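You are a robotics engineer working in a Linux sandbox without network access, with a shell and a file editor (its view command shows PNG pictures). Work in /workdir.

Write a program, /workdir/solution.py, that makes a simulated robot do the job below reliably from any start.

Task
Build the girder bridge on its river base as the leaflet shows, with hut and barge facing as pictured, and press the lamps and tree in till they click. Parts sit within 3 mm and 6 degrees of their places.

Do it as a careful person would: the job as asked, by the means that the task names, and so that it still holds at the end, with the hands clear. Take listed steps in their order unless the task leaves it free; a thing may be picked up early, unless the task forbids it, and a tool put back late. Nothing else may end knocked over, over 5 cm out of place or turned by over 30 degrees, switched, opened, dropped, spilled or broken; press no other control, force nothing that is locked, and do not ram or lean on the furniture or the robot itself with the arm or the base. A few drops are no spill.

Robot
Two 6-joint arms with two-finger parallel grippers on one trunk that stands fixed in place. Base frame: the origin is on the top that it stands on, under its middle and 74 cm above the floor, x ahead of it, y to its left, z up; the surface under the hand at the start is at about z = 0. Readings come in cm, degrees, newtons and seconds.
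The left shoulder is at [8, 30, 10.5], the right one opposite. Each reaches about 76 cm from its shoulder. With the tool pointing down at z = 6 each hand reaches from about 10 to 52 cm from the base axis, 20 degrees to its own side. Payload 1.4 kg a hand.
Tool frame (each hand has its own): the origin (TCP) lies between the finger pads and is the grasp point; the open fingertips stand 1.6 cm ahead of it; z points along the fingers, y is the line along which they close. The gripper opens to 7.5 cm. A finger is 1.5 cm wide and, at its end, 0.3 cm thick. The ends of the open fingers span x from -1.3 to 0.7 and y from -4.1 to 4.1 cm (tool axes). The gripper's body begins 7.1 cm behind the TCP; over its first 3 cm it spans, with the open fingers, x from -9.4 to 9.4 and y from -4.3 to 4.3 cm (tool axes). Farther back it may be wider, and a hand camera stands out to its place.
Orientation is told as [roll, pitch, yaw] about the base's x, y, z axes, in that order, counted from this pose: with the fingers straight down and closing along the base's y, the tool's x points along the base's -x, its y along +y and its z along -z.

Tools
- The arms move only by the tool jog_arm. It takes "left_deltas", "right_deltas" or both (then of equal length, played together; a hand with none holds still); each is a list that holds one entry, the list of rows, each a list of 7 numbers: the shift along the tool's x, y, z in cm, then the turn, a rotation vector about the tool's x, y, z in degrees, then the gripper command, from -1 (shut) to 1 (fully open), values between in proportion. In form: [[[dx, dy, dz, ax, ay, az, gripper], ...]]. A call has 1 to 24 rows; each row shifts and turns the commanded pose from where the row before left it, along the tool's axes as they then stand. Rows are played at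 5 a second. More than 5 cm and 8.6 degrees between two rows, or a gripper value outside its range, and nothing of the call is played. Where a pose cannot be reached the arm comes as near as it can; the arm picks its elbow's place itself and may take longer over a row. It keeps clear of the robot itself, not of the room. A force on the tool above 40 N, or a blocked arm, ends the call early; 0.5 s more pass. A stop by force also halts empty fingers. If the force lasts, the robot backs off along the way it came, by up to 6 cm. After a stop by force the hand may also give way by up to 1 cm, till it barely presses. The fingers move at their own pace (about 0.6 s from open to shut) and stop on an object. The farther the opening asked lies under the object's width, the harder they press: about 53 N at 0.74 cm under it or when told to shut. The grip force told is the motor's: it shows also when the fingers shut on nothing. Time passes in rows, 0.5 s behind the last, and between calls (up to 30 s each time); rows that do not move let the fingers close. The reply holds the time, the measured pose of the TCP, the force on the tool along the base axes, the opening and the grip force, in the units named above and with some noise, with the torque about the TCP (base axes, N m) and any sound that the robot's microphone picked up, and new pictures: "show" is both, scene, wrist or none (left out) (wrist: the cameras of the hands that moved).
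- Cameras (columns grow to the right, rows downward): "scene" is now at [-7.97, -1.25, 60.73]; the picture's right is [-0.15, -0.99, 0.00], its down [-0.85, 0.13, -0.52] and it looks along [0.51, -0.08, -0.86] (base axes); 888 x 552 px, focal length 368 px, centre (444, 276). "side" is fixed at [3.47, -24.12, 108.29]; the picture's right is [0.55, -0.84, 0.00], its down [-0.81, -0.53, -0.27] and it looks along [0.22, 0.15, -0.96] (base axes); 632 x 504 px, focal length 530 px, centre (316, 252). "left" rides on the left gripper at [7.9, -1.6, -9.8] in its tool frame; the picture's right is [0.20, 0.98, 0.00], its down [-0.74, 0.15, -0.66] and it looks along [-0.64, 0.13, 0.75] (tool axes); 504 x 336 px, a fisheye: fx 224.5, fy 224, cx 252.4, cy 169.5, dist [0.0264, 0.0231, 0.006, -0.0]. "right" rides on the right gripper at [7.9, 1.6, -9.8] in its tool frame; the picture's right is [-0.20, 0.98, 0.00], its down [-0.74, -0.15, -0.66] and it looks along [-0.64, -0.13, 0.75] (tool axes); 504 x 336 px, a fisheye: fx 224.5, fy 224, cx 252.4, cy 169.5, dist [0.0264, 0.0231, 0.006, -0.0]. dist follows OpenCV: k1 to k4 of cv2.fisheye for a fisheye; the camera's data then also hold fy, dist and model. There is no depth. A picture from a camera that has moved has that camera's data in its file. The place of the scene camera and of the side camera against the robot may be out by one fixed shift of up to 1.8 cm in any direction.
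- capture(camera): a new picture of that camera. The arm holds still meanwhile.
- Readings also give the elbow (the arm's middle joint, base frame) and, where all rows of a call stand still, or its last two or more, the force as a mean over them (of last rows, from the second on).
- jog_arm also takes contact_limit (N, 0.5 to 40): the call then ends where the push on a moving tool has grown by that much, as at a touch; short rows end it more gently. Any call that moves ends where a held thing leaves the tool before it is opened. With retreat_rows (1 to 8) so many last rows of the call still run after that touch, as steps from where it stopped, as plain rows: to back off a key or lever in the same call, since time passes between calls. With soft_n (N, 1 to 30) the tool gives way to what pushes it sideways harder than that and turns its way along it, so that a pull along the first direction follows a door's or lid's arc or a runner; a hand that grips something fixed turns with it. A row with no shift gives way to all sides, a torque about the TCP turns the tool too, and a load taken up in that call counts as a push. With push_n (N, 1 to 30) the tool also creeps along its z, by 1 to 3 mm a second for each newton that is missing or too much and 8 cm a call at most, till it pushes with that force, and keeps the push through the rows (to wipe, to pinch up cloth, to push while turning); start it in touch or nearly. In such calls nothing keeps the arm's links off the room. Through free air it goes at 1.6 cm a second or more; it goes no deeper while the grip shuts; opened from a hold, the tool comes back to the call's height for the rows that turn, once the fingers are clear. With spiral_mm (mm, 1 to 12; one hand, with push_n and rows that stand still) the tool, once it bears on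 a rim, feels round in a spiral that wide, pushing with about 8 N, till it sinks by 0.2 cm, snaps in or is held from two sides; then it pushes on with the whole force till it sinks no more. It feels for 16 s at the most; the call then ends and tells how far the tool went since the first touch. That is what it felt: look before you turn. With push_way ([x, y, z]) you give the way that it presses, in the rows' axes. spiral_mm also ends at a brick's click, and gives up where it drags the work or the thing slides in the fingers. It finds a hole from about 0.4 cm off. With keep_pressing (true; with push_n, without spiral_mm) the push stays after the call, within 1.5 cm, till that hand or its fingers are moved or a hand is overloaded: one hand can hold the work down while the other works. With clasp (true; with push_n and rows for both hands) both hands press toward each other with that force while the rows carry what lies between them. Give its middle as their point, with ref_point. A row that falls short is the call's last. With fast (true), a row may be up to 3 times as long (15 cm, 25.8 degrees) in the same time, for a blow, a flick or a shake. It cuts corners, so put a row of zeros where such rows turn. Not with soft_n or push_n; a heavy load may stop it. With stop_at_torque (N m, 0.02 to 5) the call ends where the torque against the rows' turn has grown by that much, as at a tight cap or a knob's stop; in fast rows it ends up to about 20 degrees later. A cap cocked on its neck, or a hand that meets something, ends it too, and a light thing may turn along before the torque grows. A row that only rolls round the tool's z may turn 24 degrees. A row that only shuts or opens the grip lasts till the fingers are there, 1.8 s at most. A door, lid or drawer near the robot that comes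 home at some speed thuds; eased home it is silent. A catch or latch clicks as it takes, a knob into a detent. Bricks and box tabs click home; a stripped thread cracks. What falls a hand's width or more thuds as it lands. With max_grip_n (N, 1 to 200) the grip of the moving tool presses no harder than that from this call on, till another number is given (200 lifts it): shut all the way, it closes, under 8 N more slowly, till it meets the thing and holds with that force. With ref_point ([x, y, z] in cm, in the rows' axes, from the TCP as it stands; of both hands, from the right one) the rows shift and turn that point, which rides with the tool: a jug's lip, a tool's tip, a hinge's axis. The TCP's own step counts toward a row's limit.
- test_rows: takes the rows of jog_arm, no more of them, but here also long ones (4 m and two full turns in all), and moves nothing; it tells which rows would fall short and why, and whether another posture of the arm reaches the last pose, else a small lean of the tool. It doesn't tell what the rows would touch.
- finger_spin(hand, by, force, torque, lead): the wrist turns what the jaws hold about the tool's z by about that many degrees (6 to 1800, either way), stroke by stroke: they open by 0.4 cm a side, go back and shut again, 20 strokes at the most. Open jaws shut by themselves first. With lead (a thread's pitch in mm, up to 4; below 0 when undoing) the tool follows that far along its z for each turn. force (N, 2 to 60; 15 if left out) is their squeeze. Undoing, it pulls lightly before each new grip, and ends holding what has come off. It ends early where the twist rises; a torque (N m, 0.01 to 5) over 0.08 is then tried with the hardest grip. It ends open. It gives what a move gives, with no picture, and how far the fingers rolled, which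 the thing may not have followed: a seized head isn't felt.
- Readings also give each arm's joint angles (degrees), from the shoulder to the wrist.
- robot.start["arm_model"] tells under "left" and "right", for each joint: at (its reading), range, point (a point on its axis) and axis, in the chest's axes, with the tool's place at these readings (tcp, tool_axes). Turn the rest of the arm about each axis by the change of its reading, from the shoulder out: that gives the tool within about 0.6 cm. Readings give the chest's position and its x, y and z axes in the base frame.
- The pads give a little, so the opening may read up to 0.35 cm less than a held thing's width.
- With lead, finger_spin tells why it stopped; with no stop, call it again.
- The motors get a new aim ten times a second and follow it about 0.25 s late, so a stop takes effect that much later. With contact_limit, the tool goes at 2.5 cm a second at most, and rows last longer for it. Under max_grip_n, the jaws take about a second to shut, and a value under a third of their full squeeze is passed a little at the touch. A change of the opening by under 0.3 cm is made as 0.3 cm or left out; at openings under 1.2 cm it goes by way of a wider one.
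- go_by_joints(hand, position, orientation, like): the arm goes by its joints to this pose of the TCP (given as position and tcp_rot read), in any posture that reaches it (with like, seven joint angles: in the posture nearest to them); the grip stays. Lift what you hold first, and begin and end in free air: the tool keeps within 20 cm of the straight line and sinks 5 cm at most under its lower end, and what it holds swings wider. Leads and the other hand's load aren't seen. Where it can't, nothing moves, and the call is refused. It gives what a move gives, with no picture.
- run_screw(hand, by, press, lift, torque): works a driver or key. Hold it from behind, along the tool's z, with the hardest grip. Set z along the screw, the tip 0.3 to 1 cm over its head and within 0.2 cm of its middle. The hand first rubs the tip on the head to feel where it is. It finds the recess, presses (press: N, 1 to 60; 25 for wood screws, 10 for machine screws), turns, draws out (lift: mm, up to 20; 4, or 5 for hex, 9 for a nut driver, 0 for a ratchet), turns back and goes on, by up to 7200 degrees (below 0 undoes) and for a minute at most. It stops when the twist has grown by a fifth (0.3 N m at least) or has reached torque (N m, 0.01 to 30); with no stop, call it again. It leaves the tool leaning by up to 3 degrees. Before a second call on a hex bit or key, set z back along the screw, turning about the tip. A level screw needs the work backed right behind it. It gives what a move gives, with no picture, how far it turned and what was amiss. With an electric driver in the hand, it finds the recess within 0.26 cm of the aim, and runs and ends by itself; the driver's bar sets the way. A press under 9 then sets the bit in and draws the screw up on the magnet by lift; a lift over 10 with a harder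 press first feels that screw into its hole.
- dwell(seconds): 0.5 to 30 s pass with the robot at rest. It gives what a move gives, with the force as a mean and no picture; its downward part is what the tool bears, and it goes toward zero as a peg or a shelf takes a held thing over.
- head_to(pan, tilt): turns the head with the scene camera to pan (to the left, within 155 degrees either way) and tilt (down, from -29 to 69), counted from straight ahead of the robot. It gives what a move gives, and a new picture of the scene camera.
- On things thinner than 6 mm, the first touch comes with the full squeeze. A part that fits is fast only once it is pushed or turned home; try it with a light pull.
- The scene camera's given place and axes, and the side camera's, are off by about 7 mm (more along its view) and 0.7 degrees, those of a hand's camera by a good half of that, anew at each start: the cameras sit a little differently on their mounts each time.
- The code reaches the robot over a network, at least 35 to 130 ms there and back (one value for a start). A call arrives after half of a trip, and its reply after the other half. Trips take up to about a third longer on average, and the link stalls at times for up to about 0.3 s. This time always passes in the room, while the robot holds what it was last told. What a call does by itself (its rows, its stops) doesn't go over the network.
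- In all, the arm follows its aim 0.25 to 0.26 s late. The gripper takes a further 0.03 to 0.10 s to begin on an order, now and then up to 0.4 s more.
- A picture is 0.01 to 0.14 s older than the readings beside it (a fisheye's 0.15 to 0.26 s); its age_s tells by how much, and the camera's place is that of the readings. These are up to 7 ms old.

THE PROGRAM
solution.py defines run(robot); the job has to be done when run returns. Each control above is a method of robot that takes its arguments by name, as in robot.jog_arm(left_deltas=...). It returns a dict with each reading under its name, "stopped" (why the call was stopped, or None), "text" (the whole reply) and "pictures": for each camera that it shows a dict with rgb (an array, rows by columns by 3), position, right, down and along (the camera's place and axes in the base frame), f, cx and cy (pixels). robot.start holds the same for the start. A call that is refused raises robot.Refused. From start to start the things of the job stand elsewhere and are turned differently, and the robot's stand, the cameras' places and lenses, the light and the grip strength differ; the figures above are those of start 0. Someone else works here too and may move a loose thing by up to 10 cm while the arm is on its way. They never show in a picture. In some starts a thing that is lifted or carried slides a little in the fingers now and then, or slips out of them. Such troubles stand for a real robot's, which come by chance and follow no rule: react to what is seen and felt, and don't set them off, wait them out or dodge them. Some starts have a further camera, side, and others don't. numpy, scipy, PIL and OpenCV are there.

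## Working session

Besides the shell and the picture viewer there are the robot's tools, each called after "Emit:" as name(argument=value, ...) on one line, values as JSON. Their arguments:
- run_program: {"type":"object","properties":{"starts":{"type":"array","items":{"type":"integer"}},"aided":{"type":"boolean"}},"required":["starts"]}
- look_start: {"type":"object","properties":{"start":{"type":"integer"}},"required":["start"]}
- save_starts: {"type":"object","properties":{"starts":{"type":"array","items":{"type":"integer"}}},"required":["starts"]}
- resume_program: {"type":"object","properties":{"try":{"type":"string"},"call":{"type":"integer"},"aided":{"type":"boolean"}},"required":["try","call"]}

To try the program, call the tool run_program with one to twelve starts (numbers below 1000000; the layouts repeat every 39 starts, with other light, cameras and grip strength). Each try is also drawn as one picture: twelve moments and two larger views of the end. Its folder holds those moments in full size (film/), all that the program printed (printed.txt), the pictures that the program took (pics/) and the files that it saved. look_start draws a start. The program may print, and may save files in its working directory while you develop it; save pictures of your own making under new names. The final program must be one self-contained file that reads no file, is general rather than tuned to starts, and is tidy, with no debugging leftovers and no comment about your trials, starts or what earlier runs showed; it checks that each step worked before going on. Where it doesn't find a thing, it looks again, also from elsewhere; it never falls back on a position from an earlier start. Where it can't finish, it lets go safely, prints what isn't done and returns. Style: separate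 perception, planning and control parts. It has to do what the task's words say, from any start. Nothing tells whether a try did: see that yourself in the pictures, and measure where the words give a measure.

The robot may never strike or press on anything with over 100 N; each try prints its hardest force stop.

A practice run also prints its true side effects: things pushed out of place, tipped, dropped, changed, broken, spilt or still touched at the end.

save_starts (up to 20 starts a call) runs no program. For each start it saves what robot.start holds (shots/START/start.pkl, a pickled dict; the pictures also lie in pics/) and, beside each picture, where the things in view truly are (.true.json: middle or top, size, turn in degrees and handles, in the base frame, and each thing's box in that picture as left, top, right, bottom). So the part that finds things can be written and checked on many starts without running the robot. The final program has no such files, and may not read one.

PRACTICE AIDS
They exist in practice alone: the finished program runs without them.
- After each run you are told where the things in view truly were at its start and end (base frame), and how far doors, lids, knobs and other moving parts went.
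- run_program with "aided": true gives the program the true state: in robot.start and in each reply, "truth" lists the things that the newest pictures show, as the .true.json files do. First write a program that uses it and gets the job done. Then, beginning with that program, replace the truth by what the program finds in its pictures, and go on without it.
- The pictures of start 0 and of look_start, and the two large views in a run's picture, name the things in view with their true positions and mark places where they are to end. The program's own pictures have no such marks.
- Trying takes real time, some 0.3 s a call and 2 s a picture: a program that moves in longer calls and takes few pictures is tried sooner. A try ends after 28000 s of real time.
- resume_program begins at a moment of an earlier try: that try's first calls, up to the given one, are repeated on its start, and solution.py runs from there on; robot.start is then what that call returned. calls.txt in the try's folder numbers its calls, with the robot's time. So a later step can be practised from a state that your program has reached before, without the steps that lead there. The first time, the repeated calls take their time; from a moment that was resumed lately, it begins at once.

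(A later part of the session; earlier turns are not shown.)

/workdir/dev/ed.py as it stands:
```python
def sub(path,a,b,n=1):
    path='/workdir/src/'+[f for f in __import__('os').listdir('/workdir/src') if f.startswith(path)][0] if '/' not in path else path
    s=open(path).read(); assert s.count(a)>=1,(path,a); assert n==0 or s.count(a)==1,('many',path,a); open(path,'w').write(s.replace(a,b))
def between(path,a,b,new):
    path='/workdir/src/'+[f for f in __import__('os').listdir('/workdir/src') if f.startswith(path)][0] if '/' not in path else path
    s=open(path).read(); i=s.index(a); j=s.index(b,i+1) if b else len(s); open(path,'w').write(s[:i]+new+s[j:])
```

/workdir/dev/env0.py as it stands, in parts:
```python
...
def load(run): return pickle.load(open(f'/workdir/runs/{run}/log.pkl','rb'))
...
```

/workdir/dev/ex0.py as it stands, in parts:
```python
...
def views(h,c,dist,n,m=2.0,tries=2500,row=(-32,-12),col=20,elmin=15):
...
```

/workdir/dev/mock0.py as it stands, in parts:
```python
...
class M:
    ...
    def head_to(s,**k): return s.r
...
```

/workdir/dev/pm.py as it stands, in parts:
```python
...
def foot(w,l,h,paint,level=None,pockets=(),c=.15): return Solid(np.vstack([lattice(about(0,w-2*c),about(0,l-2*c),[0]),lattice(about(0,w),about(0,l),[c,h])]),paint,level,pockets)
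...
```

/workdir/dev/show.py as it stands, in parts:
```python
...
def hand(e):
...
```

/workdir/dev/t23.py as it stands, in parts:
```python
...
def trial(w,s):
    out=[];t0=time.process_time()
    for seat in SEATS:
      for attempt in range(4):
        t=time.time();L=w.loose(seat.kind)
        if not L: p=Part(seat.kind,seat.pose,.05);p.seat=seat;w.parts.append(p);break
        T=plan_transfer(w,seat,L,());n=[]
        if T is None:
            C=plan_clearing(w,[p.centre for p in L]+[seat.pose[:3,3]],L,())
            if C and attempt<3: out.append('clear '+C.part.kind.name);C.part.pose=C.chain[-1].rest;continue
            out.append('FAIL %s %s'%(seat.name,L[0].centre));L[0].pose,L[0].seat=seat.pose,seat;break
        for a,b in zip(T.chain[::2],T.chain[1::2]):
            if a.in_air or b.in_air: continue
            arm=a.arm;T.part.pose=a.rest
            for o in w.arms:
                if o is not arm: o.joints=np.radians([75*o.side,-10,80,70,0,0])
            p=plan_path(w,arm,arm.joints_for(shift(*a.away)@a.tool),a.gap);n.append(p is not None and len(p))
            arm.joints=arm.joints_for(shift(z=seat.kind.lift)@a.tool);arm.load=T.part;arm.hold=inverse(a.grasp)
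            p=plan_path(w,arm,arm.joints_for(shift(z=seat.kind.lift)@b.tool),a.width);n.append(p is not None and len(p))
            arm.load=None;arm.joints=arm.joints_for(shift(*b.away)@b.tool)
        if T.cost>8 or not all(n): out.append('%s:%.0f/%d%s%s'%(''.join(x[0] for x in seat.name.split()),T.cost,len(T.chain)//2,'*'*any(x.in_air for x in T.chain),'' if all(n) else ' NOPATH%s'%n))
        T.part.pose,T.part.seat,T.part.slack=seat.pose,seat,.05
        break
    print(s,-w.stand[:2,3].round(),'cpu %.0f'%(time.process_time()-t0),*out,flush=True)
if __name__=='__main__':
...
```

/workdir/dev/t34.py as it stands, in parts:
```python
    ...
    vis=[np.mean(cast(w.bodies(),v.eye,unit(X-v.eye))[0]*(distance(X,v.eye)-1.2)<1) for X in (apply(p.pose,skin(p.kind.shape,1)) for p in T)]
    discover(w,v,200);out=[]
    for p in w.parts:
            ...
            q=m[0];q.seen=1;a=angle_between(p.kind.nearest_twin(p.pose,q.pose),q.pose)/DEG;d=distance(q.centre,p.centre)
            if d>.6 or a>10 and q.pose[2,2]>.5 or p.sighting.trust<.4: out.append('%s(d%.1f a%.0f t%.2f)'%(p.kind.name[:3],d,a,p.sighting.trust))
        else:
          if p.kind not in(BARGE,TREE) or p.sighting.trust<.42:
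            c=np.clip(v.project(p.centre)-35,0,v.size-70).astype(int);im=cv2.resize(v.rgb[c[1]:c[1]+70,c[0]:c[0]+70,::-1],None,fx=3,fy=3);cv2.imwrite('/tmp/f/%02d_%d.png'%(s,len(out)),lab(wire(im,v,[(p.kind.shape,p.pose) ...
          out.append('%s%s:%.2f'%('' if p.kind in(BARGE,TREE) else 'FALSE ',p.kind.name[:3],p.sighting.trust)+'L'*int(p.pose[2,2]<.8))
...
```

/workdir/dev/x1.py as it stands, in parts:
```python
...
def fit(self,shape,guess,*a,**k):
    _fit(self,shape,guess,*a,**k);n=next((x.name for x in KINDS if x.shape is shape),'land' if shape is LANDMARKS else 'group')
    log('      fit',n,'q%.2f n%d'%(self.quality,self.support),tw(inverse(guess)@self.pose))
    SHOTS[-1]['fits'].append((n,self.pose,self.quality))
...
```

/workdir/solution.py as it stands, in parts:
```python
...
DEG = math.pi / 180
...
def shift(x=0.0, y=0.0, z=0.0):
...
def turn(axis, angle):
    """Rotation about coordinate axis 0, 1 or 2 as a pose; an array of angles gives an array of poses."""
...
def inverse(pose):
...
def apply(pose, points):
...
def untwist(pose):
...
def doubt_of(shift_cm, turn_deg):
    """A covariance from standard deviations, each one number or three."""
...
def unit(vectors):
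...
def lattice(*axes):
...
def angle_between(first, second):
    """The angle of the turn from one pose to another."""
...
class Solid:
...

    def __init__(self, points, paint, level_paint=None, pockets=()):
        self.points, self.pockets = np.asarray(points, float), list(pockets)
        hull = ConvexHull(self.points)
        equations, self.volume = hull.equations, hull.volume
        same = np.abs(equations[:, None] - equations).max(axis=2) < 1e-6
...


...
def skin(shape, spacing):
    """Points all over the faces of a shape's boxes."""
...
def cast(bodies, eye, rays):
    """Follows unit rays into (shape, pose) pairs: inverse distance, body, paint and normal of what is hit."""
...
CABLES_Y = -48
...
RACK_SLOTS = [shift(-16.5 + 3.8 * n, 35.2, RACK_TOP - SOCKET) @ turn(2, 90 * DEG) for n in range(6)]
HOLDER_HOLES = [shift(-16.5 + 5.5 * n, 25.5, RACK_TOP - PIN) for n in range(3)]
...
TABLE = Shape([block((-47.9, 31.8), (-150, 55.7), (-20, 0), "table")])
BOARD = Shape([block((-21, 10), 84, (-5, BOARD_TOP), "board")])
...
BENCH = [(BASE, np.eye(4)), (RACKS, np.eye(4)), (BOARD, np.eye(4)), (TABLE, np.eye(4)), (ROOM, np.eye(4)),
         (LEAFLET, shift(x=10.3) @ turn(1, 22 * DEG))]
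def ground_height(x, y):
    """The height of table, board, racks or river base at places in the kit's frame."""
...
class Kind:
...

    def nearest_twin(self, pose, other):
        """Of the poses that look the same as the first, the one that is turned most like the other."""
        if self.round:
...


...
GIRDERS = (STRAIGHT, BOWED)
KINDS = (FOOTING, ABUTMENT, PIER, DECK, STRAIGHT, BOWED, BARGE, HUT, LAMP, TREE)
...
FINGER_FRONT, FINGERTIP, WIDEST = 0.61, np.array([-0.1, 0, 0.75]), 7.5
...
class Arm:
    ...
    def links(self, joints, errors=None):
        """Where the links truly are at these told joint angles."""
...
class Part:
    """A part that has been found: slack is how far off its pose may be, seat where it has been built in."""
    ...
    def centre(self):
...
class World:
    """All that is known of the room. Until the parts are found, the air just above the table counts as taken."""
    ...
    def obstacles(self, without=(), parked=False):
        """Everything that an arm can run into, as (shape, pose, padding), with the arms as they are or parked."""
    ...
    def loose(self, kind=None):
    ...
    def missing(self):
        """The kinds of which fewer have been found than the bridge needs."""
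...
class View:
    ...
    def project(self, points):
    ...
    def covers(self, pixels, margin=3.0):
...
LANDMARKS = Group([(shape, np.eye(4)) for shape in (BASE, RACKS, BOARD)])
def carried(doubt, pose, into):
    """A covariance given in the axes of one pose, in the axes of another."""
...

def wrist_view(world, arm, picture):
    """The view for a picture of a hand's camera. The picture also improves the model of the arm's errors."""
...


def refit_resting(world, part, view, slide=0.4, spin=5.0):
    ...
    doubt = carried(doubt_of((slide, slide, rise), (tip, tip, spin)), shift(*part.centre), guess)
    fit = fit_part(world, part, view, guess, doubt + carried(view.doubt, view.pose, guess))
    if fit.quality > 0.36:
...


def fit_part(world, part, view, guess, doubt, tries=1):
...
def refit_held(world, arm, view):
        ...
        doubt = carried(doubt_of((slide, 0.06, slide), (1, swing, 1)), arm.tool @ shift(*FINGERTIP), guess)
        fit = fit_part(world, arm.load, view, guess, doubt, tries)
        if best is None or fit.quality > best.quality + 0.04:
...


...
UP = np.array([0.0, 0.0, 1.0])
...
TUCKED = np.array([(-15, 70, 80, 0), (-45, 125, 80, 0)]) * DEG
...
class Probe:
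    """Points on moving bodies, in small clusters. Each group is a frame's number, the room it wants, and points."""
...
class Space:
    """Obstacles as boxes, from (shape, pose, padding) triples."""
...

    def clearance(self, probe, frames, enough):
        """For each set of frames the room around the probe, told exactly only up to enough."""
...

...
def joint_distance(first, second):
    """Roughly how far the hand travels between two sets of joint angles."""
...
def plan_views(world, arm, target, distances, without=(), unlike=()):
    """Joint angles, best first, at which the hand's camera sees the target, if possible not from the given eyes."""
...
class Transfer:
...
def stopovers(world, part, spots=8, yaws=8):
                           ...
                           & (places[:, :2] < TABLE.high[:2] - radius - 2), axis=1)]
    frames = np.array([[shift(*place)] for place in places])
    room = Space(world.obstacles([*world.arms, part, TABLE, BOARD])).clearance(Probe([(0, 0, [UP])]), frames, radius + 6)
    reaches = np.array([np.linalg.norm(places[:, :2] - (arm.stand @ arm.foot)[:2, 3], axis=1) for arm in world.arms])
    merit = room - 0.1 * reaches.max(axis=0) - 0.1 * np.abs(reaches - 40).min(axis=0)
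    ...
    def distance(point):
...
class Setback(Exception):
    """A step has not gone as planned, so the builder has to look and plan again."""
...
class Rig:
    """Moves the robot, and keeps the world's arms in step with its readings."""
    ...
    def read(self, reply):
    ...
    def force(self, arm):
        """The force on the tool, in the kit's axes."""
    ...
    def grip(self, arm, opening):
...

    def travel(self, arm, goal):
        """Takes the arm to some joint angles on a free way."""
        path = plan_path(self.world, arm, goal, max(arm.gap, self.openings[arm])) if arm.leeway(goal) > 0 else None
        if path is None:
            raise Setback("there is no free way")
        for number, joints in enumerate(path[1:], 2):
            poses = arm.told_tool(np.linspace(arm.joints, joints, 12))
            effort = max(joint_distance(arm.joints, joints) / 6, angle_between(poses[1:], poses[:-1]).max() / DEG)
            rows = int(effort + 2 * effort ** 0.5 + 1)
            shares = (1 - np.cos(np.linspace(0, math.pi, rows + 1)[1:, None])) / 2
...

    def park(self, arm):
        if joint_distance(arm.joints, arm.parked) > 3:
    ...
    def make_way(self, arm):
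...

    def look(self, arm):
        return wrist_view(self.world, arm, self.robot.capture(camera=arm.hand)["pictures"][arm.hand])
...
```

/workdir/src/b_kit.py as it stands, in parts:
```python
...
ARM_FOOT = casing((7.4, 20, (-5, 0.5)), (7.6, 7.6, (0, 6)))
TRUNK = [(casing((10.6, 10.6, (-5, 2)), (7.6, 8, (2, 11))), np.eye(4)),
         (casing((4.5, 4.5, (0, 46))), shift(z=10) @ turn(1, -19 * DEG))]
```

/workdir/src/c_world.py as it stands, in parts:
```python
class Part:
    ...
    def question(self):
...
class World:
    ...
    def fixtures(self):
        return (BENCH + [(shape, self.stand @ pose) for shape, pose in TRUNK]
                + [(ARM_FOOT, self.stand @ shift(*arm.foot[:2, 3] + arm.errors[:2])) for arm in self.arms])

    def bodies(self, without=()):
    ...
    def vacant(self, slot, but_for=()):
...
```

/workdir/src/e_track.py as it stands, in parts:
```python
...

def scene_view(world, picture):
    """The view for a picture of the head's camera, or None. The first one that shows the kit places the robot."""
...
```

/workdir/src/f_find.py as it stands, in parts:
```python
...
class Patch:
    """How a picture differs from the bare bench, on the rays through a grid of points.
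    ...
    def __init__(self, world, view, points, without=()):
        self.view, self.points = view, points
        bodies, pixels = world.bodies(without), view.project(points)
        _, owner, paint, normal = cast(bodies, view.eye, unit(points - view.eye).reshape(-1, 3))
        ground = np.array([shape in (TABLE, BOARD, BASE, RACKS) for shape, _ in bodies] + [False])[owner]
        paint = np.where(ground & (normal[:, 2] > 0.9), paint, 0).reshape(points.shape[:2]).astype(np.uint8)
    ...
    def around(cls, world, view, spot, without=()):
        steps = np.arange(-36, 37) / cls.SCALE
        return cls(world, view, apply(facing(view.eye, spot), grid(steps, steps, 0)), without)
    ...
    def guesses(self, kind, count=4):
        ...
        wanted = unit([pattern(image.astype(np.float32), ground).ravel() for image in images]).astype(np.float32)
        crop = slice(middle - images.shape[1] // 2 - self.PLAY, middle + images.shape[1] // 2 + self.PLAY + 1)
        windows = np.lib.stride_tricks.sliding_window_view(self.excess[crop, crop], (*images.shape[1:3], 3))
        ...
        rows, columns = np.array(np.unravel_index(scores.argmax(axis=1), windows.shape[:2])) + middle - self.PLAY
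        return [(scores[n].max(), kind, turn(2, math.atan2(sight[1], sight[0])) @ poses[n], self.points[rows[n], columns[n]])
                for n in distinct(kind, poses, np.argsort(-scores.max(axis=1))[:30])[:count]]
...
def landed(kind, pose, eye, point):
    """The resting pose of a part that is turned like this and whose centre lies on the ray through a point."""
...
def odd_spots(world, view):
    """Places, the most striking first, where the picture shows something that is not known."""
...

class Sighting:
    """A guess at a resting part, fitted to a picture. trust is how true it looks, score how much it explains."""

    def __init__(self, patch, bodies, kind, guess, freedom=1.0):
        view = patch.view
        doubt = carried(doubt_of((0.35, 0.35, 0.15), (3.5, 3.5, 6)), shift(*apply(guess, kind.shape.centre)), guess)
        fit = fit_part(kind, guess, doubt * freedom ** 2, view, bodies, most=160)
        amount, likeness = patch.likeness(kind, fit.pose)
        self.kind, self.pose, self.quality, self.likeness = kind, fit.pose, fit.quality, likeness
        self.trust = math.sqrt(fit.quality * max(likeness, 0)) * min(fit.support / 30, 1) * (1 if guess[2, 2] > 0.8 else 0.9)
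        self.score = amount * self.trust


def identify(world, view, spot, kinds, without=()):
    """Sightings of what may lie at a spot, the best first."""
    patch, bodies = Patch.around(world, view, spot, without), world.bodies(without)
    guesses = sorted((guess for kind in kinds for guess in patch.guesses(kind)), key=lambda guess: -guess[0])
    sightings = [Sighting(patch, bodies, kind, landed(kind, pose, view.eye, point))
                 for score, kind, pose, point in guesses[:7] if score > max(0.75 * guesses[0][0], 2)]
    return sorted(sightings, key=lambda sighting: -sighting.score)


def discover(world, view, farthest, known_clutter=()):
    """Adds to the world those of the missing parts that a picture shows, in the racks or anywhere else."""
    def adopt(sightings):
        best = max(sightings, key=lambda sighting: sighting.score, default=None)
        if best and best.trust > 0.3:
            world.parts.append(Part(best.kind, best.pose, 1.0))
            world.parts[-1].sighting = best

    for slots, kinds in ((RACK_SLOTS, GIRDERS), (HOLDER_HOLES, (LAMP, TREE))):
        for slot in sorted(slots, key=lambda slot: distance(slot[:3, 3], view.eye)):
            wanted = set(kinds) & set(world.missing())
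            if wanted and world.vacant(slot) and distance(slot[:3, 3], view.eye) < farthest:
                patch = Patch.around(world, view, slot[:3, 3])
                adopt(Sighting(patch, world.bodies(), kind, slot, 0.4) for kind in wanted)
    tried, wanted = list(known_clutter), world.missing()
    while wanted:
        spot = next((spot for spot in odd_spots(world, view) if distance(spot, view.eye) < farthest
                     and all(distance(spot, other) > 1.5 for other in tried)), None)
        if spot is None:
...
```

```bash
cd /workdir/dev && cat > mk.sh <<'E'
#!/bin/bash
cd /workdir; python - src/*.py "$@" <<'P'
import sys,ast
s='\n\n\n'.join(open(f).read().strip('\n') for f in sys.argv[1:])+'\n';ast.parse(s);open('solution.py','w').write(s)
P
wc -l solution.py
E
python - <<'E'
from ed import *
sub('c_w','''        return (BENCH + [(shape, self.stand @ pose) for shape, pose in TRUNK]
                + [(ARM_FOOT, self.stand @ shift(*arm.foot[:2, 3] + arm.errors[:2])) for arm in self.arms])
''','''        trunk = self.stand @ shift(*np.mean([arm.errors[:2] for arm in self.arms], axis=0))
        return (BENCH + [(shape, trunk @ pose) for shape, pose in TRUNK]
                + [(ARM_FOOT, self.stand @ shift(*arm.foot[:2, 3] + arm.errors[:2])) for arm in self.arms])
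''')
sub('f_','steps = np.arange(-36, 37) / cls.SCALE','steps = np.arange(-44, 45) / cls.SCALE')
between('f_','        crop = slice(middle','        return [(scores[n].max()','''        stride = 2 if kind.shape.radius > 5 else 1
        half = images.shape[1] // 2 + stride * self.PLAY
        crop = self.excess[middle - half:middle + half + 1, middle - half:middle + half + 1]
        windows = np.lib.stride_tricks.sliding_window_view(crop, (*images.shape[1:3], 3))[::stride, ::stride]
        scores = wanted @ windows.reshape(-1, wanted.shape[1]).T
        rows, columns = middle + stride * (np.array(np.unravel_index(scores.argmax(axis=1), windows.shape[:2])) - self.PLAY)
''')
between('f_','class Sighting:',None,'''class Sighting:
    """A guess at a resting part, fitted to a picture. trust is how true it looks, score how much it explains."""

    def __init__(self, patch, kind, guess, freedom=1.0):
        doubt = carried(doubt_of((0.35, 0.35, 0.15), (3.5, 3.5, 6)), shift(*apply(guess, kind.shape.centre)), guess)
        fit = fit_part(kind, guess, doubt * freedom ** 2, patch.view, patch.bodies, most=160)
        amount, likeness = patch.likeness(kind, fit.pose)
        self.kind, self.pose, self.quality, self.likeness = kind, fit.pose, fit.quality, likeness
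        self.trust = fit.quality ** 0.65 * max(likeness, 0) ** 0.35 * min(fit.support / 16, 1)
        self.score = amount * self.trust * (1 if guess[2, 2] > 0.8 else 0.92)

    def agrees_with(self, other):
        return self.kind is other.kind and angle_between(self.kind.nearest_twin(self.pose, other.pose), other.pose) < 30 * DEG


def slots_for(kind):
    return RACK_SLOTS if kind in GIRDERS else HOLDER_HOLES if kind.round else []


def identify(patch, kinds):
    """Sightings of what may lie on the ground in the middle of a patch."""
    guesses = sorted((guess for kind in kinds for guess in patch.guesses(kind)), key=lambda guess: -guess[0])
    return [Sighting(patch, kind, landed(kind, pose, patch.view.eye, point))
            for score, kind, pose, point in guesses[:8] if score > max(0.75 * guesses[0][0], 2)]


def discover(world, view, farthest, clutter):
    """Adds to the world, as doubtful parts, whatever in a picture looks like one of the missing ones."""
    def adopt(sightings):
        best = max(sightings, key=lambda sighting: sighting.score, default=None)
        if best and best.trust > 0.33:
            world.parts.append(Part(best.kind, best.pose))
            world.parts[-1].clarity = best.quality

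    tried, wanted = list(clutter), world.missing()
    for slot in sorted(RACK_SLOTS + HOLDER_HOLES, key=lambda slot: distance(slot[:3, 3], view.eye)):
        kinds = [kind for kind in wanted if any(slot is other for other in slots_for(kind))]
        if kinds and world.vacant(slot) and distance(slot[:3, 3], view.eye) < farthest:
            patch = Patch.around(world, view, slot[:3, 3])
            adopt(Sighting(patch, kind, slot, 0.4) for kind in kinds)
    while wanted and len(tried) < len(clutter) + 40:
        spot = next((spot for spot in odd_spots(world, view) if distance(spot, view.eye) < farthest
                     and all(distance(spot, other) > 1.5 for other in tried)), None)
        if spot is None:
            break
        tried.append(spot)
        adopt(identify(Patch.around(world, view, spot), wanted))


def visible_share(world, part, view):
    """How much of a part lies in the picture and is not hidden."""
    points = apply(part.pose, skin(part.kind.shape, 2.0))
    clear = cast(world.bodies([part]), view.eye, unit(points - view.eye))[0] * (distance(points, view.eye) - 1.3) < 1
    return np.mean(clear & view.covers(view.project(points), 12))


def appraise(world, part, view):
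    """Weighs all that a doubtful part may be, by this close view and the earlier ones, and takes the likeliest.

    Gives how far that is to be trusted, and by what factor it beats anything else.
    """
    part.views.append(view)
    kinds = world.missing()
    patches = [Patch.around(world, seen, part.centre, [part]) for seen in part.views]
    guesses = [(kind, slot) for kind in kinds for slot in slots_for(kind)
               if distance(slot[:2, 3], part.centre[:2]) < 3.5 and world.vacant(slot, [part])]
    guesses += [(part.kind, part.pose)] * (part.kind in kinds)
    sightings = identify(patches[-1], kinds) + [Sighting(patches[-1], *guess) for guess in guesses]
    if not sightings:
        return 0.0, 1.0
    first = max(sightings, key=lambda sighting: sighting.score)
    sightings.append(Sighting(patches[-1], first.kind, first.kind.reversed(first.pose)))
    rivals = []
    for sighting in sorted(sightings, key=lambda sighting: -sighting.score):
        if not any(sighting.agrees_with(rival[0]) for rival in rivals):
            rivals.append([sighting] + [Sighting(patch, sighting.kind, sighting.pose) for patch in patches[:-1]])
    scores = np.array([[sighting.score for sighting in rival] for rival in rivals]).sum(axis=1)
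    best = rivals[scores.argmax()]
    clearest = max(best, key=lambda sighting: sighting.trust)
    part.kind, part.pose = clearest.kind, clearest.pose
    return np.mean([sighting.trust for sighting in best]), scores.max() / max(0.1, *np.sort(scores)[:-1], 0)


def audit(world, view):
    """Puts in doubt the loose parts that the head's camera no longer sees where they were."""
    for part in world.loose():
        if visible_share(world, part, view) > 0.6:
            fit = fit_part(part.kind, part.pose, doubt_of(0.25, 2), view, world.bodies([part]), most=120)
            if fit.quality < min(0.6 * part.clarity, part.clarity - 0.15):
                part.question()
            part.clarity = fit.quality
''')
sub('f_','''        self.view, self.points = view, points
        bodies, pixels = world.bodies(without), view.project(points)
''','''        bodies, pixels = world.bodies(without), view.project(points)
        self.view, self.points, self.bodies = view, points, bodies
''')
sub('b_kit','''    def nearest_twin(''','''    def reversed(self, pose):
        """The pose with back and front exchanged."""
        return pose @ shift(*2 * self.shape.centre[:2]) @ turn(2, math.pi)

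    def nearest_twin(''')
sub('e_','fit = fit_part(world, part, view, guess, doubt + carried(view.doubt, view.pose, guess))','fit = fit_part(part.kind, guess, doubt + carried(view.doubt, view.pose, guess), view, world.bodies([part]))')
sub('e_','fit = fit_part(world, arm.load, view, guess, doubt, tries)','fit = fit_part(arm.load.kind, guess, doubt, view, world.bodies([arm.load]), tries)')
sub('h_','''    def park(self, arm):''','''    def unfold(self, arm):
        """Draws the hand up and in, and parks the arm. That needs no knowledge of the room."""
        self.follow(arm, [np.array([arm.joints[0], *TUCKED[0], 0]), arm.parked])

    def park(self, arm):''')
sub('h_','''            raise Setback("there is no free way")
        for number, joints in enumerate(path[1:], 2):''','''            raise Setback("there is no free way")
        self.follow(arm, path[1:])

    def follow(self, arm, path):
        for number, joints in enumerate(path, 1):''')
sub('h_','''    def look(self, arm):''','''    def gaze(self, pan, tilt=57):
        self.read(self.robot.head_to(pan=float(pan), tilt=tilt))
        return scene_view(self.world, self.reply["pictures"]["scene"])

    def look(self, arm):''')
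open('/workdir/src/i_survey.py','w').write('''class Surveyor:
    """Finds the kit and its parts with the cameras of head and hands."""

    CLOSE = 34

    def __init__(self, rig):
        self.rig, self.world, self.pan, self.clutter = rig, rig.world, 0.0, []

    def get_bearings(self):
        """Finds the river base, and shows it to each hand from three sides, from which the arm's errors are learned."""
        rig, world = self.rig, self.world
        for arm in world.arms:
            rig.unfold(arm)
        pan = rig.reply["head pan, tilt"][0]
        if not any(rig.gaze(pan + more, tilt) for tilt in (57, 45) for more in (0, 25, -25, 50, -50)):
            raise Setback("the river base is not to be seen")
        self.pan = 0.7 * math.atan2(*inverse(world.stand)[1::-1, 3]) / DEG
        for arm in world.arms:
            target, eyes = np.array([-3, np.clip((arm.stand @ arm.foot)[1, 3], -8, 8), 3]), []
            while len(arm.sightings) < 3 and len(eyes) < 7:
                view = self.look_at(target, unlike=eyes, arms=[arm], distances=(24, 30, 38, 48))
                eyes.append(view.eye if view else target)

    def look_at(self, target, without=(), unlike=(), arms=None, distances=(19, 24, 31)):
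        """A view of a point from whichever hand gets a good one most easily; None if neither does."""
        rig, world = self.rig, self.world
        options = [(cost + 0.5 * (joint_distance(arm.joints, arm.parked) < 3), arm, joints) for arm in arms or world.arms
                   for cost, joints in itertools.islice(plan_views(world, arm, target, distances, without, unlike), 0, 9, 4)]
        for _, arm, joints in sorted(options, key=lambda option: option[0]):
            try:
                rig.make_way(arm)
                rig.travel(arm, joints, WIDEST)
                return rig.look(arm)
            except Setback:
                continue
        return None

    def take_stock(self, hint=None):
        """Looks until all parts are sure, or all places have been seen; first near the hint, if there is one."""
        world, search = self.world, None
        while world.missing():
            doubtful = sorted(world.doubtful(), key=lambda part: (part.kind in world.missing()) + part.clarity)
            if doubtful:
                hint = doubtful[-1].centre if hint is None and not world.wary else hint
                self.examine(doubtful[-1])
                continue
            search = search or self.search(hint)
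            if not next(search, False):
                break
        world.parts, world.wary = [part for part in world.parts if part.sure], False

    def examine(self, part):
        """Looks closely at a doubtful part, and settles what it and others near it are, if the view is enough for that."""
        world = self.world
        view = self.look_at(part.centre, [part], [seen.eye for seen in part.views])
        if view is None:
            world.parts.remove(part)
            return
        for other in sorted(world.doubtful(), key=lambda other: distance(other.centre, view.eye)):
            if other is part or (not other.views and distance(other.centre, view.eye) < self.CLOSE
                                 and visible_share(world, other, view) > 0.8):
                trust, lead = appraise(world, other, view)
                looks = min(len(other.views), 4) - 1
                if trust > (0.56, 0.5, 0.46, 0.42)[looks] and lead > (1.2, 1.1, 1.05, 1)[looks]:
                    other.sure, other.slack = True, 0.3
                elif trust < (0.3, 0.36, 0.4, 1)[looks] and other is part:
                    world.parts.remove(part)
                    self.clutter.append(part.centre)

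    def search(self, hint):
        """Adds doubtful parts from one picture after another: from the head, then of the ground that is least known."""
        rig, world = self.rig, self.world
        rig.make_way(None)
        world.wary = True
        places = lattice(np.arange(TABLE.low[0] + 2, 26, 2.5), np.arange(CABLES_Y - 8, TABLE.high[1], 2.5), [1.2])
        places[:, 2] += ground_height(*places.T[:2])
        room = Space(world.obstacles([*world.arms, World.LOW_AIR])).room_at(places, 1)
        reach = np.min([distance(places, (arm.stand @ arm.foot)[:3, 3]) for arm in world.arms], axis=0)
        places = places[(room > 0.9) & (reach < 66) & (apply(inverse(world.stand), places)[:, 0] > -4)]
        unseen = np.ones(len(places)) if hint is None else 1 + 20 * np.exp(-(distance(places, hint) / 14) ** 2)
        neighbours = np.exp(-(distance(places[:, None], places) / 7) ** 2)
        for number in range(28):
            if number in (0, 3, 4):
                view, farthest, left = rig.gaze(self.pan + {0: 0, 3: 30, 4: -30}[number]), 200, 0.1 if number == 0 else 0.7
            else:
                best = np.argmax(unseen * (neighbours @ unseen))
                unseen *= 1 - 0.8 * neighbours[best] ** 4
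                view, farthest, left = self.look_at(places[best], distances=(26, 32, 40)), 42, 0.03
            if view:
                ranges = distance(places, view.eye)
                clear = cast(world.bodies(), view.eye, unit(places - view.eye))[0] * ranges < 1
                unseen[clear & (ranges < farthest) & view.covers(view.project(places), 25)] *= left
                discover(world, view, farthest, () if view.fisheye else self.clutter)
                yield True
''')
sub('h_','''    def travel(self, arm, goal):
        """Takes the arm to some joint angles on a free way."""
''','''    def travel(self, arm, goal, opening=None):
        """Takes the arm to some joint angles on a free way, and there opens an empty hand so far."""
''')
sub('h_','''        self.follow(arm, path[1:])
''','''        self.follow(arm, path[1:])
        if opening and not arm.load:
            self.grip(arm, opening)
''')
sub('g_','''    def clearance(self, probe, frames, enough):''','''    def room_at(self, points, enough):
        return self.clearance(Probe([(0, 0, [np.zeros(3)])]), np.array([[shift(*point)] for point in points]), enough)

    def clearance(self, probe, frames, enough):''')
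sub('g_','''    frames = np.array([[shift(*place)] for place in places])
    room = Space(world.obstacles([*world.arms, part, TABLE, BOARD])).clearance(Probe([(0, 0, [UP])]), frames, radius + 6)
''','''    room = Space(world.obstacles([*world.arms, part, TABLE, BOARD])).room_at(places + UP, radius + 6)
''')
E
cat > xlog.py <<'E'
# ---- development logging
import pickle,time,traceback
np.set_printoptions(precision=2,suppress=True,linewidth=200,legacy='1.25')
LOG=open('log.txt','w');SHOTS=[];PK=open('log.pkl','wb');STATE=dict(n=0,quiet=0,e=None)
def log(*a): print(*a,file=LOG,flush=True)
def tw(M): return untwist(M)/[.1,.1,.1,DEG,DEG,DEG]
def wrap(owner,name):
    def deco(f):
        g=globals();old=g[name] if owner is None else getattr(owner,name)
        new=lambda *a,**k:f(old,*a,**k)
        if owner is None: g[name]=new
        else: setattr(owner,name,new)
    return deco
def flush():
    if STATE['e']: pickle.dump(STATE['e'],PK);PK.flush();STATE['e']=None
def begin(w,pic,arm):
    flush();p=dict(pic);p['rgb']=cv2.imencode('.png',np.asarray(pic['rgb'],np.uint8))[1].tobytes();STATE['e']=e=dict(pic=p,fits=[],hand=arm and arm.hand)
    log('    picture',STATE['n'],e['hand'],'cpu %.0f'%time.process_time());STATE['n']+=1;return e
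def snap(w):
    return dict(stand=w.stand,head=w.head,wary=w.wary,parts=[(p.kind.name,p.pose,p.sure,p.slack,p.seat and p.seat.name) for p in w.parts],
      arms=[dict(told_mount=a.told_mount,joints=a.joints,gap=a.gap,hold=a.hold,errors=a.errors,covariance=a.covariance,load=w.parts.index(a.load) if a.load in w.parts else None) for a in w.arms])
def finish(e,w,v):
    if v: e.update(pose=v.pose,kit=v.kit,doubt=v.doubt,anchored=v.anchored)
    e['world']=snap(w);return v
@wrap(None,'wrist_view')
def _(old,w,arm,pic,*a,**k): e=begin(w,pic,arm);return finish(e,w,old(w,arm,pic,*a,**k))
@wrap(None,'scene_view')
def _(old,w,pic): e=begin(w,pic,None);return finish(e,w,old(w,pic))
@wrap(Fit,'__init__')
def _(old,self,shape,guess,*a,**k):
    old(self,shape,guess,*a,**k)
    if STATE['quiet']: return
    n=next((x.name for x in KINDS if x.shape is shape),'land' if shape is LANDMARKS else 'group')
    log('      fit',n,'q%.2f n%d'%(self.quality,self.support),tw(inverse(guess)@self.pose));STATE['e']['fits'].append((n,self.pose,self.quality))
def quietly(f,*a,**k):
    STATE['quiet']+=1
    try: return f(*a,**k)
    finally: STATE['quiet']-=1
def pd(p): return '%s %s t%.0f'%(p.kind.name,p.centre.round(1),math.acos(np.clip(p.pose[2,2],-1,1))/DEG)
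@wrap(None,'discover')
def _(old,w,*a):
    n=len(w.parts);quietly(old,w,*a)
    for p in w.parts[n:]: log('  FOUND',pd(p),'q%.2f'%p.clarity)
@wrap(None,'appraise')
def _(old,w,p,v):
    k=p.kind.name;r=quietly(old,w,p,v);log('  APPRAISE',len(p.views),k[:3],'->',pd(p),'trust %.2f lead %.2f'%r);return r
@wrap(None,'audit')
def _(old,w,v):
    b={p:p.clarity for p in w.loose()};quietly(old,w,v)
    for p in b:
        if not p.sure: log('  AUDIT',pd(p),'%.2f -> %.2f'%(b[p],p.clarity))
@wrap(Rig,'play')
def _(old,self,arm,joints=(),still=0,**o):
    try: r=old(self,arm,joints,still,**o);return r
    finally:
        extra=[l for l in self.reply['text'].split('\n') if not l.startswith(('time_s','left_','right_','chest','head')) and 'joints allow' not in l]
        log('   %.1f'%self.reply['time_s'],arm.hand[0],len(joints),*[k for k in o],'miss',(arm.tool-arm.links(joints[-1])[5])[:3,3]*10 if len(joints) else '','F',self.force(arm).round(),'gap',arm.gap,*(['NOTE']+extra if extra else []))
@wrap(Setback,'__init__')
def _(old,self,*a): old(self,*a);log('  SETBACK',*a)
def dump(w):
    flush();pickle.dump(snap(w),open('end.pkl','wb'));log('cpu',time.process_time())
E
cat > x3.py <<'E'
def run(robot):
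    rig=Rig(robot);w=rig.world;S=Surveyor(rig)
    try:
        S.get_bearings();S.take_stock()
    except Exception: log(traceback.format_exc());print('EXC')
    for p in w.parts: log('PART',pd(p))
    print([k.name for k in w.missing()],STATE['n'],rig.reply['time_s'],time.process_time());dump(w)
E
./mk.sh dev/xlog.py dev/x3.py
sed -i 's/discover(w,v,200)/discover(w,v,200,())/; s/p.sighting.trust/p.clarity/g; s/p.sighting.quality/p.clarity/; s/p.sighting.likeness/p.clarity/' t34.py; (python t34.py 0 5 6 10 & python t34.py 15 17 21 23; wait)
```

```text
2065 solution.py
15 19s FALSE foo:0.30L bar:0.32 FALSE hut:0.34L FALSE foo:0.35L MISS dec 1.0
0 20s FALSE foo:0.28L bar:0.45 FALSE foo:0.33L FALSE foo:0.27L FALSE foo:0.26L abu(d0.7 a9 t0.60) MISS abu 0.9
17 16s FALSE foo:0.35L FALSE foo:0.33L
5 15s FALSE str:0.29L FALSE foo:0.25L bar:0.48 FALSE foo:0.26L MISS foo 1.0
21 14s hut(d0.1 a2 t0.40) FALSE foo:0.41L tre:0.62 bar:0.57 FALSE foo:0.25L MISS abu 0.8
6 17s bar:0.44 hut(d0.1 a2 t0.38) tre:0.62 FALSE hut:0.29L FALSE foo:0.30L MISS pie 0.9 MISS foo 1.0
10 11s FALSE foo:0.22L tre:0.61 MISS pie 1.0
23 17s abu(d0.7 a10 t0.43) bar:0.30 tre:0.72 hut(d1.2 a169 t0.29) FALSE foo:0.37L MISS lam 1.0 MISS lam 1.0
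```

Emit:
run_program(starts=[5,6,10,15,17,23], aided=true)

```text
start 5: the program ran to its end; ended at 484 s after 169 calls; force stops 0; side effects: none; picture: runs/009_start5/film.png
truly, at the start (base frame, cm): stone abutment middle [51.4, -1.5, 5.3], turned -81.0 degrees; pier footing middle [36.5, -0.1, 2.2], turned 64.0 degrees; brick pier middle [17.4, -19.4, 1.2], turned -10.0 degrees; stone abutment middle [33.5, -11.5, 5.3], turned -122.0 degrees; pier footing middle [44.6, -20.4, 1.3], turned 47.0 degrees; brick pier middle [48.0, -10.5, 3.8], turned -111.0 degrees; track deck middle [7.1, 51.2, 0.7], turned 99.0 degrees; straight girder middle [25.7, 60.2, 2.5], turned -90.0 degrees; straight girder middle [37.1, 60.2, 2.5], turned -90.0 degrees; track deck middle [24.9, 40.6, 1.6], turned 33.0 degrees; bowed girder middle [29.5, 60.2, 3.1], turned -90.0 degrees; bowed girder middle [40.9, 60.2, 3.1], turned -90.0 degrees; track deck middle [21.7, -5.0, 1.6], turned 168.0 degrees; straight girder middle [33.3, 60.2, 2.5], turned -90.0 degrees; straight girder middle [44.7, 60.2, 2.5], turned -90.0 degrees; lineside hut middle [27.9, 28.3, 3.0], turned 103.0 degrees
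truly, at the end (base frame, cm): stone abutment middle [51.4, -1.5, 5.3], turned -81.0 degrees; pier footing middle [36.5, -0.1, 2.2], turned 64.0 degrees; brick pier middle [17.4, -19.4, 1.2], turned -10.0 degrees; stone abutment middle [33.5, -11.5, 5.3], turned -122.0 degrees; pier footing middle [44.6, -20.4, 1.3], turned 47.0 degrees; brick pier middle [48.0, -10.5, 3.8], turned -111.0 degrees; track deck middle [7.1, 51.2, 0.7], turned 99.0 degrees; straight girder middle [25.7, 60.2, 2.5], turned -90.0 degrees; straight girder middle [37.1, 60.2, 2.5], turned -90.0 degrees; track deck middle [24.9, 40.6, 1.6], turned 33.0 degrees; bowed girder middle [29.5, 60.2, 3.1], turned -90.0 degrees; bowed girder middle [40.9, 60.2, 3.1], turned -90.0 degrees; track deck middle [21.7, -5.0, 1.6], turned 168.0 degrees; straight girder middle [33.3, 60.2, 2.5], turned -90.0 degrees; straight girder middle [44.7, 60.2, 2.5], turned -90.0 degrees; lineside hut middle [27.9, 28.3, 3.0], turned 103.0 degrees
['deck'] 55 484.1 87.564853024

start 6: the program ran to its end; ended at 208 s after 64 calls; force stops 0; side effects: none; picture: runs/009_start6/film.png
truly, at the start (base frame, cm): stone abutment middle [56.4, -42.4, 4.4], turned 9.0 degrees; pier footing middle [28.3, -12.8, 2.2], turned 93.0 degrees; brick pier middle [51.3, -34.2, 3.8], turned -40.0 degrees; stone abutment middle [31.4, -45.6, 4.7], turned 128.0 degrees; pier footing middle [21.3, -31.6, 2.2], turned -85.0 degrees; brick pier middle [43.8, -32.1, 3.8], turned 124.0 degrees; track deck middle [24.0, 12.8, 1.6], turned 110.0 degrees; straight girder middle [25.7, 35.2, 2.5], turned -90.0 degrees; straight girder middle [37.1, 35.2, 2.5], turned -90.0 degrees; track deck middle [26.7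, 0.0, 1.6], turned -90.0 degrees; bowed girder middle [29.5, 35.2, 3.1], turned -90.0 degrees; bowed girder middle [40.9, 35.2, 3.1], turned -90.0 degrees; track deck middle [23.7, -19.9, 1.6], turned 173.0 degrees; straight girder middle [33.3, 35.2, 2.5], turned -90.0 degrees; straight girder middle [44.7, 35.2, 2.5], turned -90.0 degrees; lineside hut middle [17.4, 27.0, 1.3], turned -67.0 degrees
truly, at the end (base frame, cm): stone abutment middle [56.4, -42.4, 4.4], turned 9.0 degrees; pier footing middle [28.3, -12.8, 2.2], turned 93.0 degrees; brick pier middle [51.3, -34.2, 3.8], turned -40.0 degrees; stone abutment middle [31.4, -45.6, 4.7], turned 128.0 degrees; pier footing middle [21.3, -31.6, 2.2], turned -85.0 degrees; brick pier middle [43.8, -32.1, 3.8], turned 124.0 degrees; track deck middle [24.0, 12.8, 1.6], turned 110.0 degrees; straight girder middle [25.7, 35.2, 2.5], turned -90.0 degrees; straight girder middle [37.1, 35.2, 2.5], turned -90.0 degrees; track deck middle [26.7, 0.0, 1.6], turned -90.0 degrees; bowed girder middle [29.5, 35.2, 3.1], turned -90.0 degrees; bowed girder middle [40.9, 35.2, 3.1], turned -90.0 degrees; track deck middle [23.7, -19.9, 1.6], turned 173.0 degrees; straight girder middle [33.3, 35.2, 2.5], turned -90.0 degrees; straight girder middle [44.7, 35.2, 2.5], turned -90.0 degrees; lineside hut middle [17.4, 27.0, 1.3], turned -67.0 degrees
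[] 22 207.7 46.260302789

start 10: the program ran to its end; ended at 493 s after 168 calls; force stops 0; side effects: none; picture: runs/009_start10/film.png
truly, at the start (base frame, cm): stone abutment middle [57.8, -22.3, 2.2], turned -11.0 degrees; pier footing middle [27.7, -13.9, 2.2], turned -23.0 degrees; brick pier middle [56.8, -29.4, 2.9], turned -147.0 degrees; stone abutment middle [35.2, -44.4, 2.5], turned 100.0 degrees; pier footing middle [19.4, -41.4, 1.3], turned 177.0 degrees; brick pier middle [40.2, -39.5, 3.3], turned -164.0 degrees; track deck middle [23.3, 21.1, 1.6], turned -141.0 degrees; straight girder middle [25.7, 40.2, 2.5], turned -90.0 degrees; straight girder middle [37.1, 40.2, 2.5], turned -90.0 degrees; track deck middle [26.9, -3.7, 1.6], turned -178.0 degrees; bowed girder middle [29.5, 40.2, 3.1], turned -90.0 degrees; bowed girder middle [40.9, 40.2, 3.1], turned -90.0 degrees; track deck middle [20.9, -23.7, 1.5], turned -23.0 degrees; straight girder middle [33.3, 40.2, 2.5], turned -90.0 degrees; straight girder middle [44.7, 40.2, 2.5], turned -90.0 degrees; lineside hut middle [55.1, 32.8, 2.1], turned -141.0 degrees
truly, at the end (base frame, cm): stone abutment middle [57.8, -22.3, 2.2], turned -11.0 degrees; pier footing middle [27.7, -13.9, 2.2], turned -23.0 degrees; brick pier middle [56.8, -29.4, 2.9], turned -147.0 degrees; stone abutment middle [35.2, -44.4, 2.5], turned 100.0 degrees; pier footing middle [19.4, -41.4, 1.3], turned 177.0 degrees; brick pier middle [40.2, -39.5, 3.3], turned -164.0 degrees; track deck middle [23.3, 21.1, 1.6], turned -141.0 degrees; straight girder middle [25.7, 40.2, 2.5], turned -90.0 degrees; straight girder middle [37.1, 40.2, 2.5], turned -90.0 degrees; track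 deck middle [26.9, -3.7, 1.6], turned -178.0 degrees; bowed girder middle [29.5, 40.2, 3.1], turned -90.0 degrees; bowed girder middle [40.9, 40.2, 3.1], turned -90.0 degrees; track deck middle [20.9, -23.7, 1.5], turned -23.0 degrees; straight girder middle [33.3, 40.2, 2.5], turned -90.0 degrees; straight girder middle [44.7, 40.2, 2.5], turned -90.0 degrees; lineside hut middle [55.1, 32.8, 2.1], turned -141.0 degrees
['footing'] 58 493.3 75.173440569

start 15: the program ran to its end; ended at 419 s after 143 calls; force stops 0; side effects: none; picture: runs/009_start15/film.png
truly, at the start (base frame, cm): stone abutment middle [61.6, -22.0, 4.4], turned -44.0 degrees; pier footing middle [51.7, -33.4, 2.2], turned 86.0 degrees; brick pier middle [42.5, -29.9, 3.8], turned -39.0 degrees; stone abutment middle [37.8, -40.8, 4.7], turned 156.0 degrees; pier footing middle [25.2, -32.9, 2.2], turned 19.0 degrees; brick pier middle [12.6, -18.2, 2.9], turned 46.0 degrees; track deck middle [19.5, 20.4, 1.4], turned 27.0 degrees; straight girder middle [25.7, 40.2, 2.5], turned -90.0 degrees; straight girder middle [37.1, 40.2, 2.5], turned -90.0 degrees; track deck middle [26.1, 1.3, 1.6], turned -162.0 degrees; bowed girder middle [29.5, 40.2, 3.1], turned -90.0 degrees; bowed girder middle [40.9, 40.2, 3.1], turned -90.0 degrees; track deck middle [26.7, -10.0, 1.6], turned -93.0 degrees; straight girder middle [33.3, 40.2, 2.5], turned -90.0 degrees; straight girder middle [44.7, 40.2, 2.5], turned -90.0 degrees; lineside hut middle [17.5, 42.0, 1.8], turned -17.0 degrees
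truly, at the end (base frame, cm): stone abutment middle [61.6, -22.0, 4.4], turned -44.0 degrees; pier footing middle [51.7, -33.4, 2.2], turned 86.0 degrees; brick pier middle [42.5, -29.9, 3.8], turned -39.0 degrees; stone abutment middle [37.8, -40.8, 4.7], turned 156.0 degrees; pier footing middle [25.2, -32.9, 2.2], turned 19.0 degrees; brick pier middle [12.6, -18.2, 2.9], turned 46.0 degrees; track deck middle [19.5, 20.4, 1.4], turned 27.0 degrees; straight girder middle [25.7, 40.2, 2.5], turned -90.0 degrees; straight girder middle [37.1, 40.2, 2.5], turned -90.0 degrees; track deck middle [26.1, 1.3, 1.6], turned -162.0 degrees; bowed girder middle [29.5, 40.2, 3.1], turned -90.0 degrees; bowed girder middle [40.9, 40.2, 3.1], turned -90.0 degrees; track deck middle [26.7, -10.0, 1.6], turned -93.0 degrees; straight girder middle [33.3, 40.2, 2.5], turned -90.0 degrees; straight girder middle [44.7, 40.2, 2.5], turned -90.0 degrees; lineside hut middle [17.5, 42.0, 1.8], turned -17.0 degrees
['hut'] 49 419.2 76.044044469

start 17: the program ran to its end; ended at 448 s after 147 calls; force stops 0; side effects: none; picture: runs/009_start17/film.png
truly, at the start (base frame, cm): stone abutment middle [31.7, -9.8, 5.3], turned -73.0 degrees; pier footing middle [24.8, -5.1, 2.2], turned 171.0 degrees; brick pier middle [41.1, 2.4, 3.8], turned 39.0 degrees; stone abutment middle [12.0, -11.2, 4.7], turned 122.0 degrees; pier footing middle [53.4, 3.6, 1.3], turned 47.0 degrees; brick pier middle [40.4, -8.3, 3.8], turned 31.0 degrees; track deck middle [5.5, 48.4, 0.7], turned 69.0 degrees; straight girder middle [20.7, 65.2, 2.5], turned -90.0 degrees; straight girder middle [32.1, 65.2, 2.5], turned -90.0 degrees; track deck middle [21.7,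 30.0, 1.6], turned -90.0 degrees; bowed girder middle [24.5, 65.2, 3.1], turned -90.0 degrees; bowed girder middle [35.9, 65.2, 3.1], turned -90.0 degrees; track deck middle [18.3, 12.8, 1.6], turned 42.0 degrees; straight girder middle [28.3, 65.2, 2.5], turned -90.0 degrees; straight girder middle [39.7, 65.2, 2.5], turned -90.0 degrees; lineside hut middle [44.7, 55.6, 3.0], turned -90.0 degrees
truly, at the end (base frame, cm): stone abutment middle [31.7, -9.8, 5.3], turned -73.0 degrees; pier footing middle [24.8, -5.1, 2.2], turned 171.0 degrees; brick pier middle [41.1, 2.4, 3.8], turned 39.0 degrees; stone abutment middle [12.0, -11.2, 4.7], turned 122.0 degrees; pier footing middle [53.4, 3.6, 1.3], turned 47.0 degrees; brick pier middle [40.4, -8.3, 3.8], turned 31.0 degrees; track deck middle [5.5, 48.4, 0.7], turned 69.0 degrees; straight girder middle [20.7, 65.2, 2.5], turned -90.0 degrees; straight girder middle [32.1, 65.2, 2.5], turned -90.0 degrees; track deck middle [21.7, 30.0, 1.6], turned -90.0 degrees; bowed girder middle [24.5, 65.2, 3.1], turned -90.0 degrees; bowed girder middle [35.9, 65.2, 3.1], turned -90.0 degrees; track deck middle [18.3, 12.8, 1.6], turned 42.0 degrees; straight girder middle [28.3, 65.2, 2.5], turned -90.0 degrees; straight girder middle [39.7, 65.2, 2.5], turned -90.0 degrees; lineside hut middle [44.7, 55.6, 3.0], turned -90.0 degrees
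['deck'] 47 447.4 100.740569465

start 23: the program ran to its end; ended at 197 s after 60 calls; force stops 0; side effects: none; picture: runs/009_start23/film.png
truly, at the start (base frame, cm): stone abutment middle [55.8, -0.4, 4.4], turned -58.0 degrees; pier footing middle [42.4, -0.2, 2.2], turned 49.0 degrees; brick pier middle [27.4, -19.3, 2.9], turned -151.0 degrees; stone abutment middle [44.3, -23.9, 2.9], turned 60.0 degrees; pier footing middle [24.5, -9.2, 2.2], turned 16.0 degrees; brick pier middle [9.6, 8.8, 2.9], turned 133.0 degrees; track deck middle [16.2, 54.7, 1.1], turned 130.0 degrees; straight girder middle [25.7, 60.2, 2.5], turned -90.0 degrees; straight girder middle [37.1, 60.2, 2.5], turned -90.0 degrees; track deck middle [26.7, 25.0, 1.6], turned -90.0 degrees; bowed girder middle [29.5, 60.2, 3.1], turned -90.0 degrees; bowed girder middle [40.9, 60.2, 3.1], turned -90.0 degrees; track deck middle [23.3, 9.2, 1.6], turned 126.0 degrees; straight girder middle [33.3, 60.2, 2.5], turned -90.0 degrees; straight girder middle [44.7, 60.2, 2.5], turned -90.0 degrees; lineside hut middle [54.6, 62.2, 1.3], turned -55.0 degrees
truly, at the end (base frame, cm): stone abutment middle [55.8, -0.4, 4.4], turned -58.0 degrees; pier footing middle [42.4, -0.2, 2.2], turned 49.0 degrees; brick pier middle [27.4, -19.3, 2.9], turned -151.0 degrees; stone abutment middle [44.3, -23.9, 2.9], turned 60.0 degrees; pier footing middle [24.5, -9.2, 2.2], turned 16.0 degrees; brick pier middle [9.6, 8.8, 2.9], turned 133.0 degrees; track deck middle [16.2, 54.7, 1.1], turned 130.0 degrees; straight girder middle [25.7, 60.2, 2.5], turned -90.0 degrees; straight girder middle [37.1, 60.2, 2.5], turned -90.0 degrees; track deck middle [26.7, 25.0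, 1.6], turned -90.0 degrees; bowed girder middle [29.5, 60.2, 3.1], turned -90.0 degrees; bowed girder middle [40.9, 60.2, 3.1], turned -90.0 degrees; track deck middle [23.3, 9.2, 1.6], turned 126.0 degrees; straight girder middle [33.3, 60.2, 2.5], turned -90.0 degrees; straight girder middle [44.7, 60.2, 2.5], turned -90.0 degrees; lineside hut middle [54.6, 62.2, 1.3], turned -55.0 degrees
[] 20 196.6 45.59620878
```

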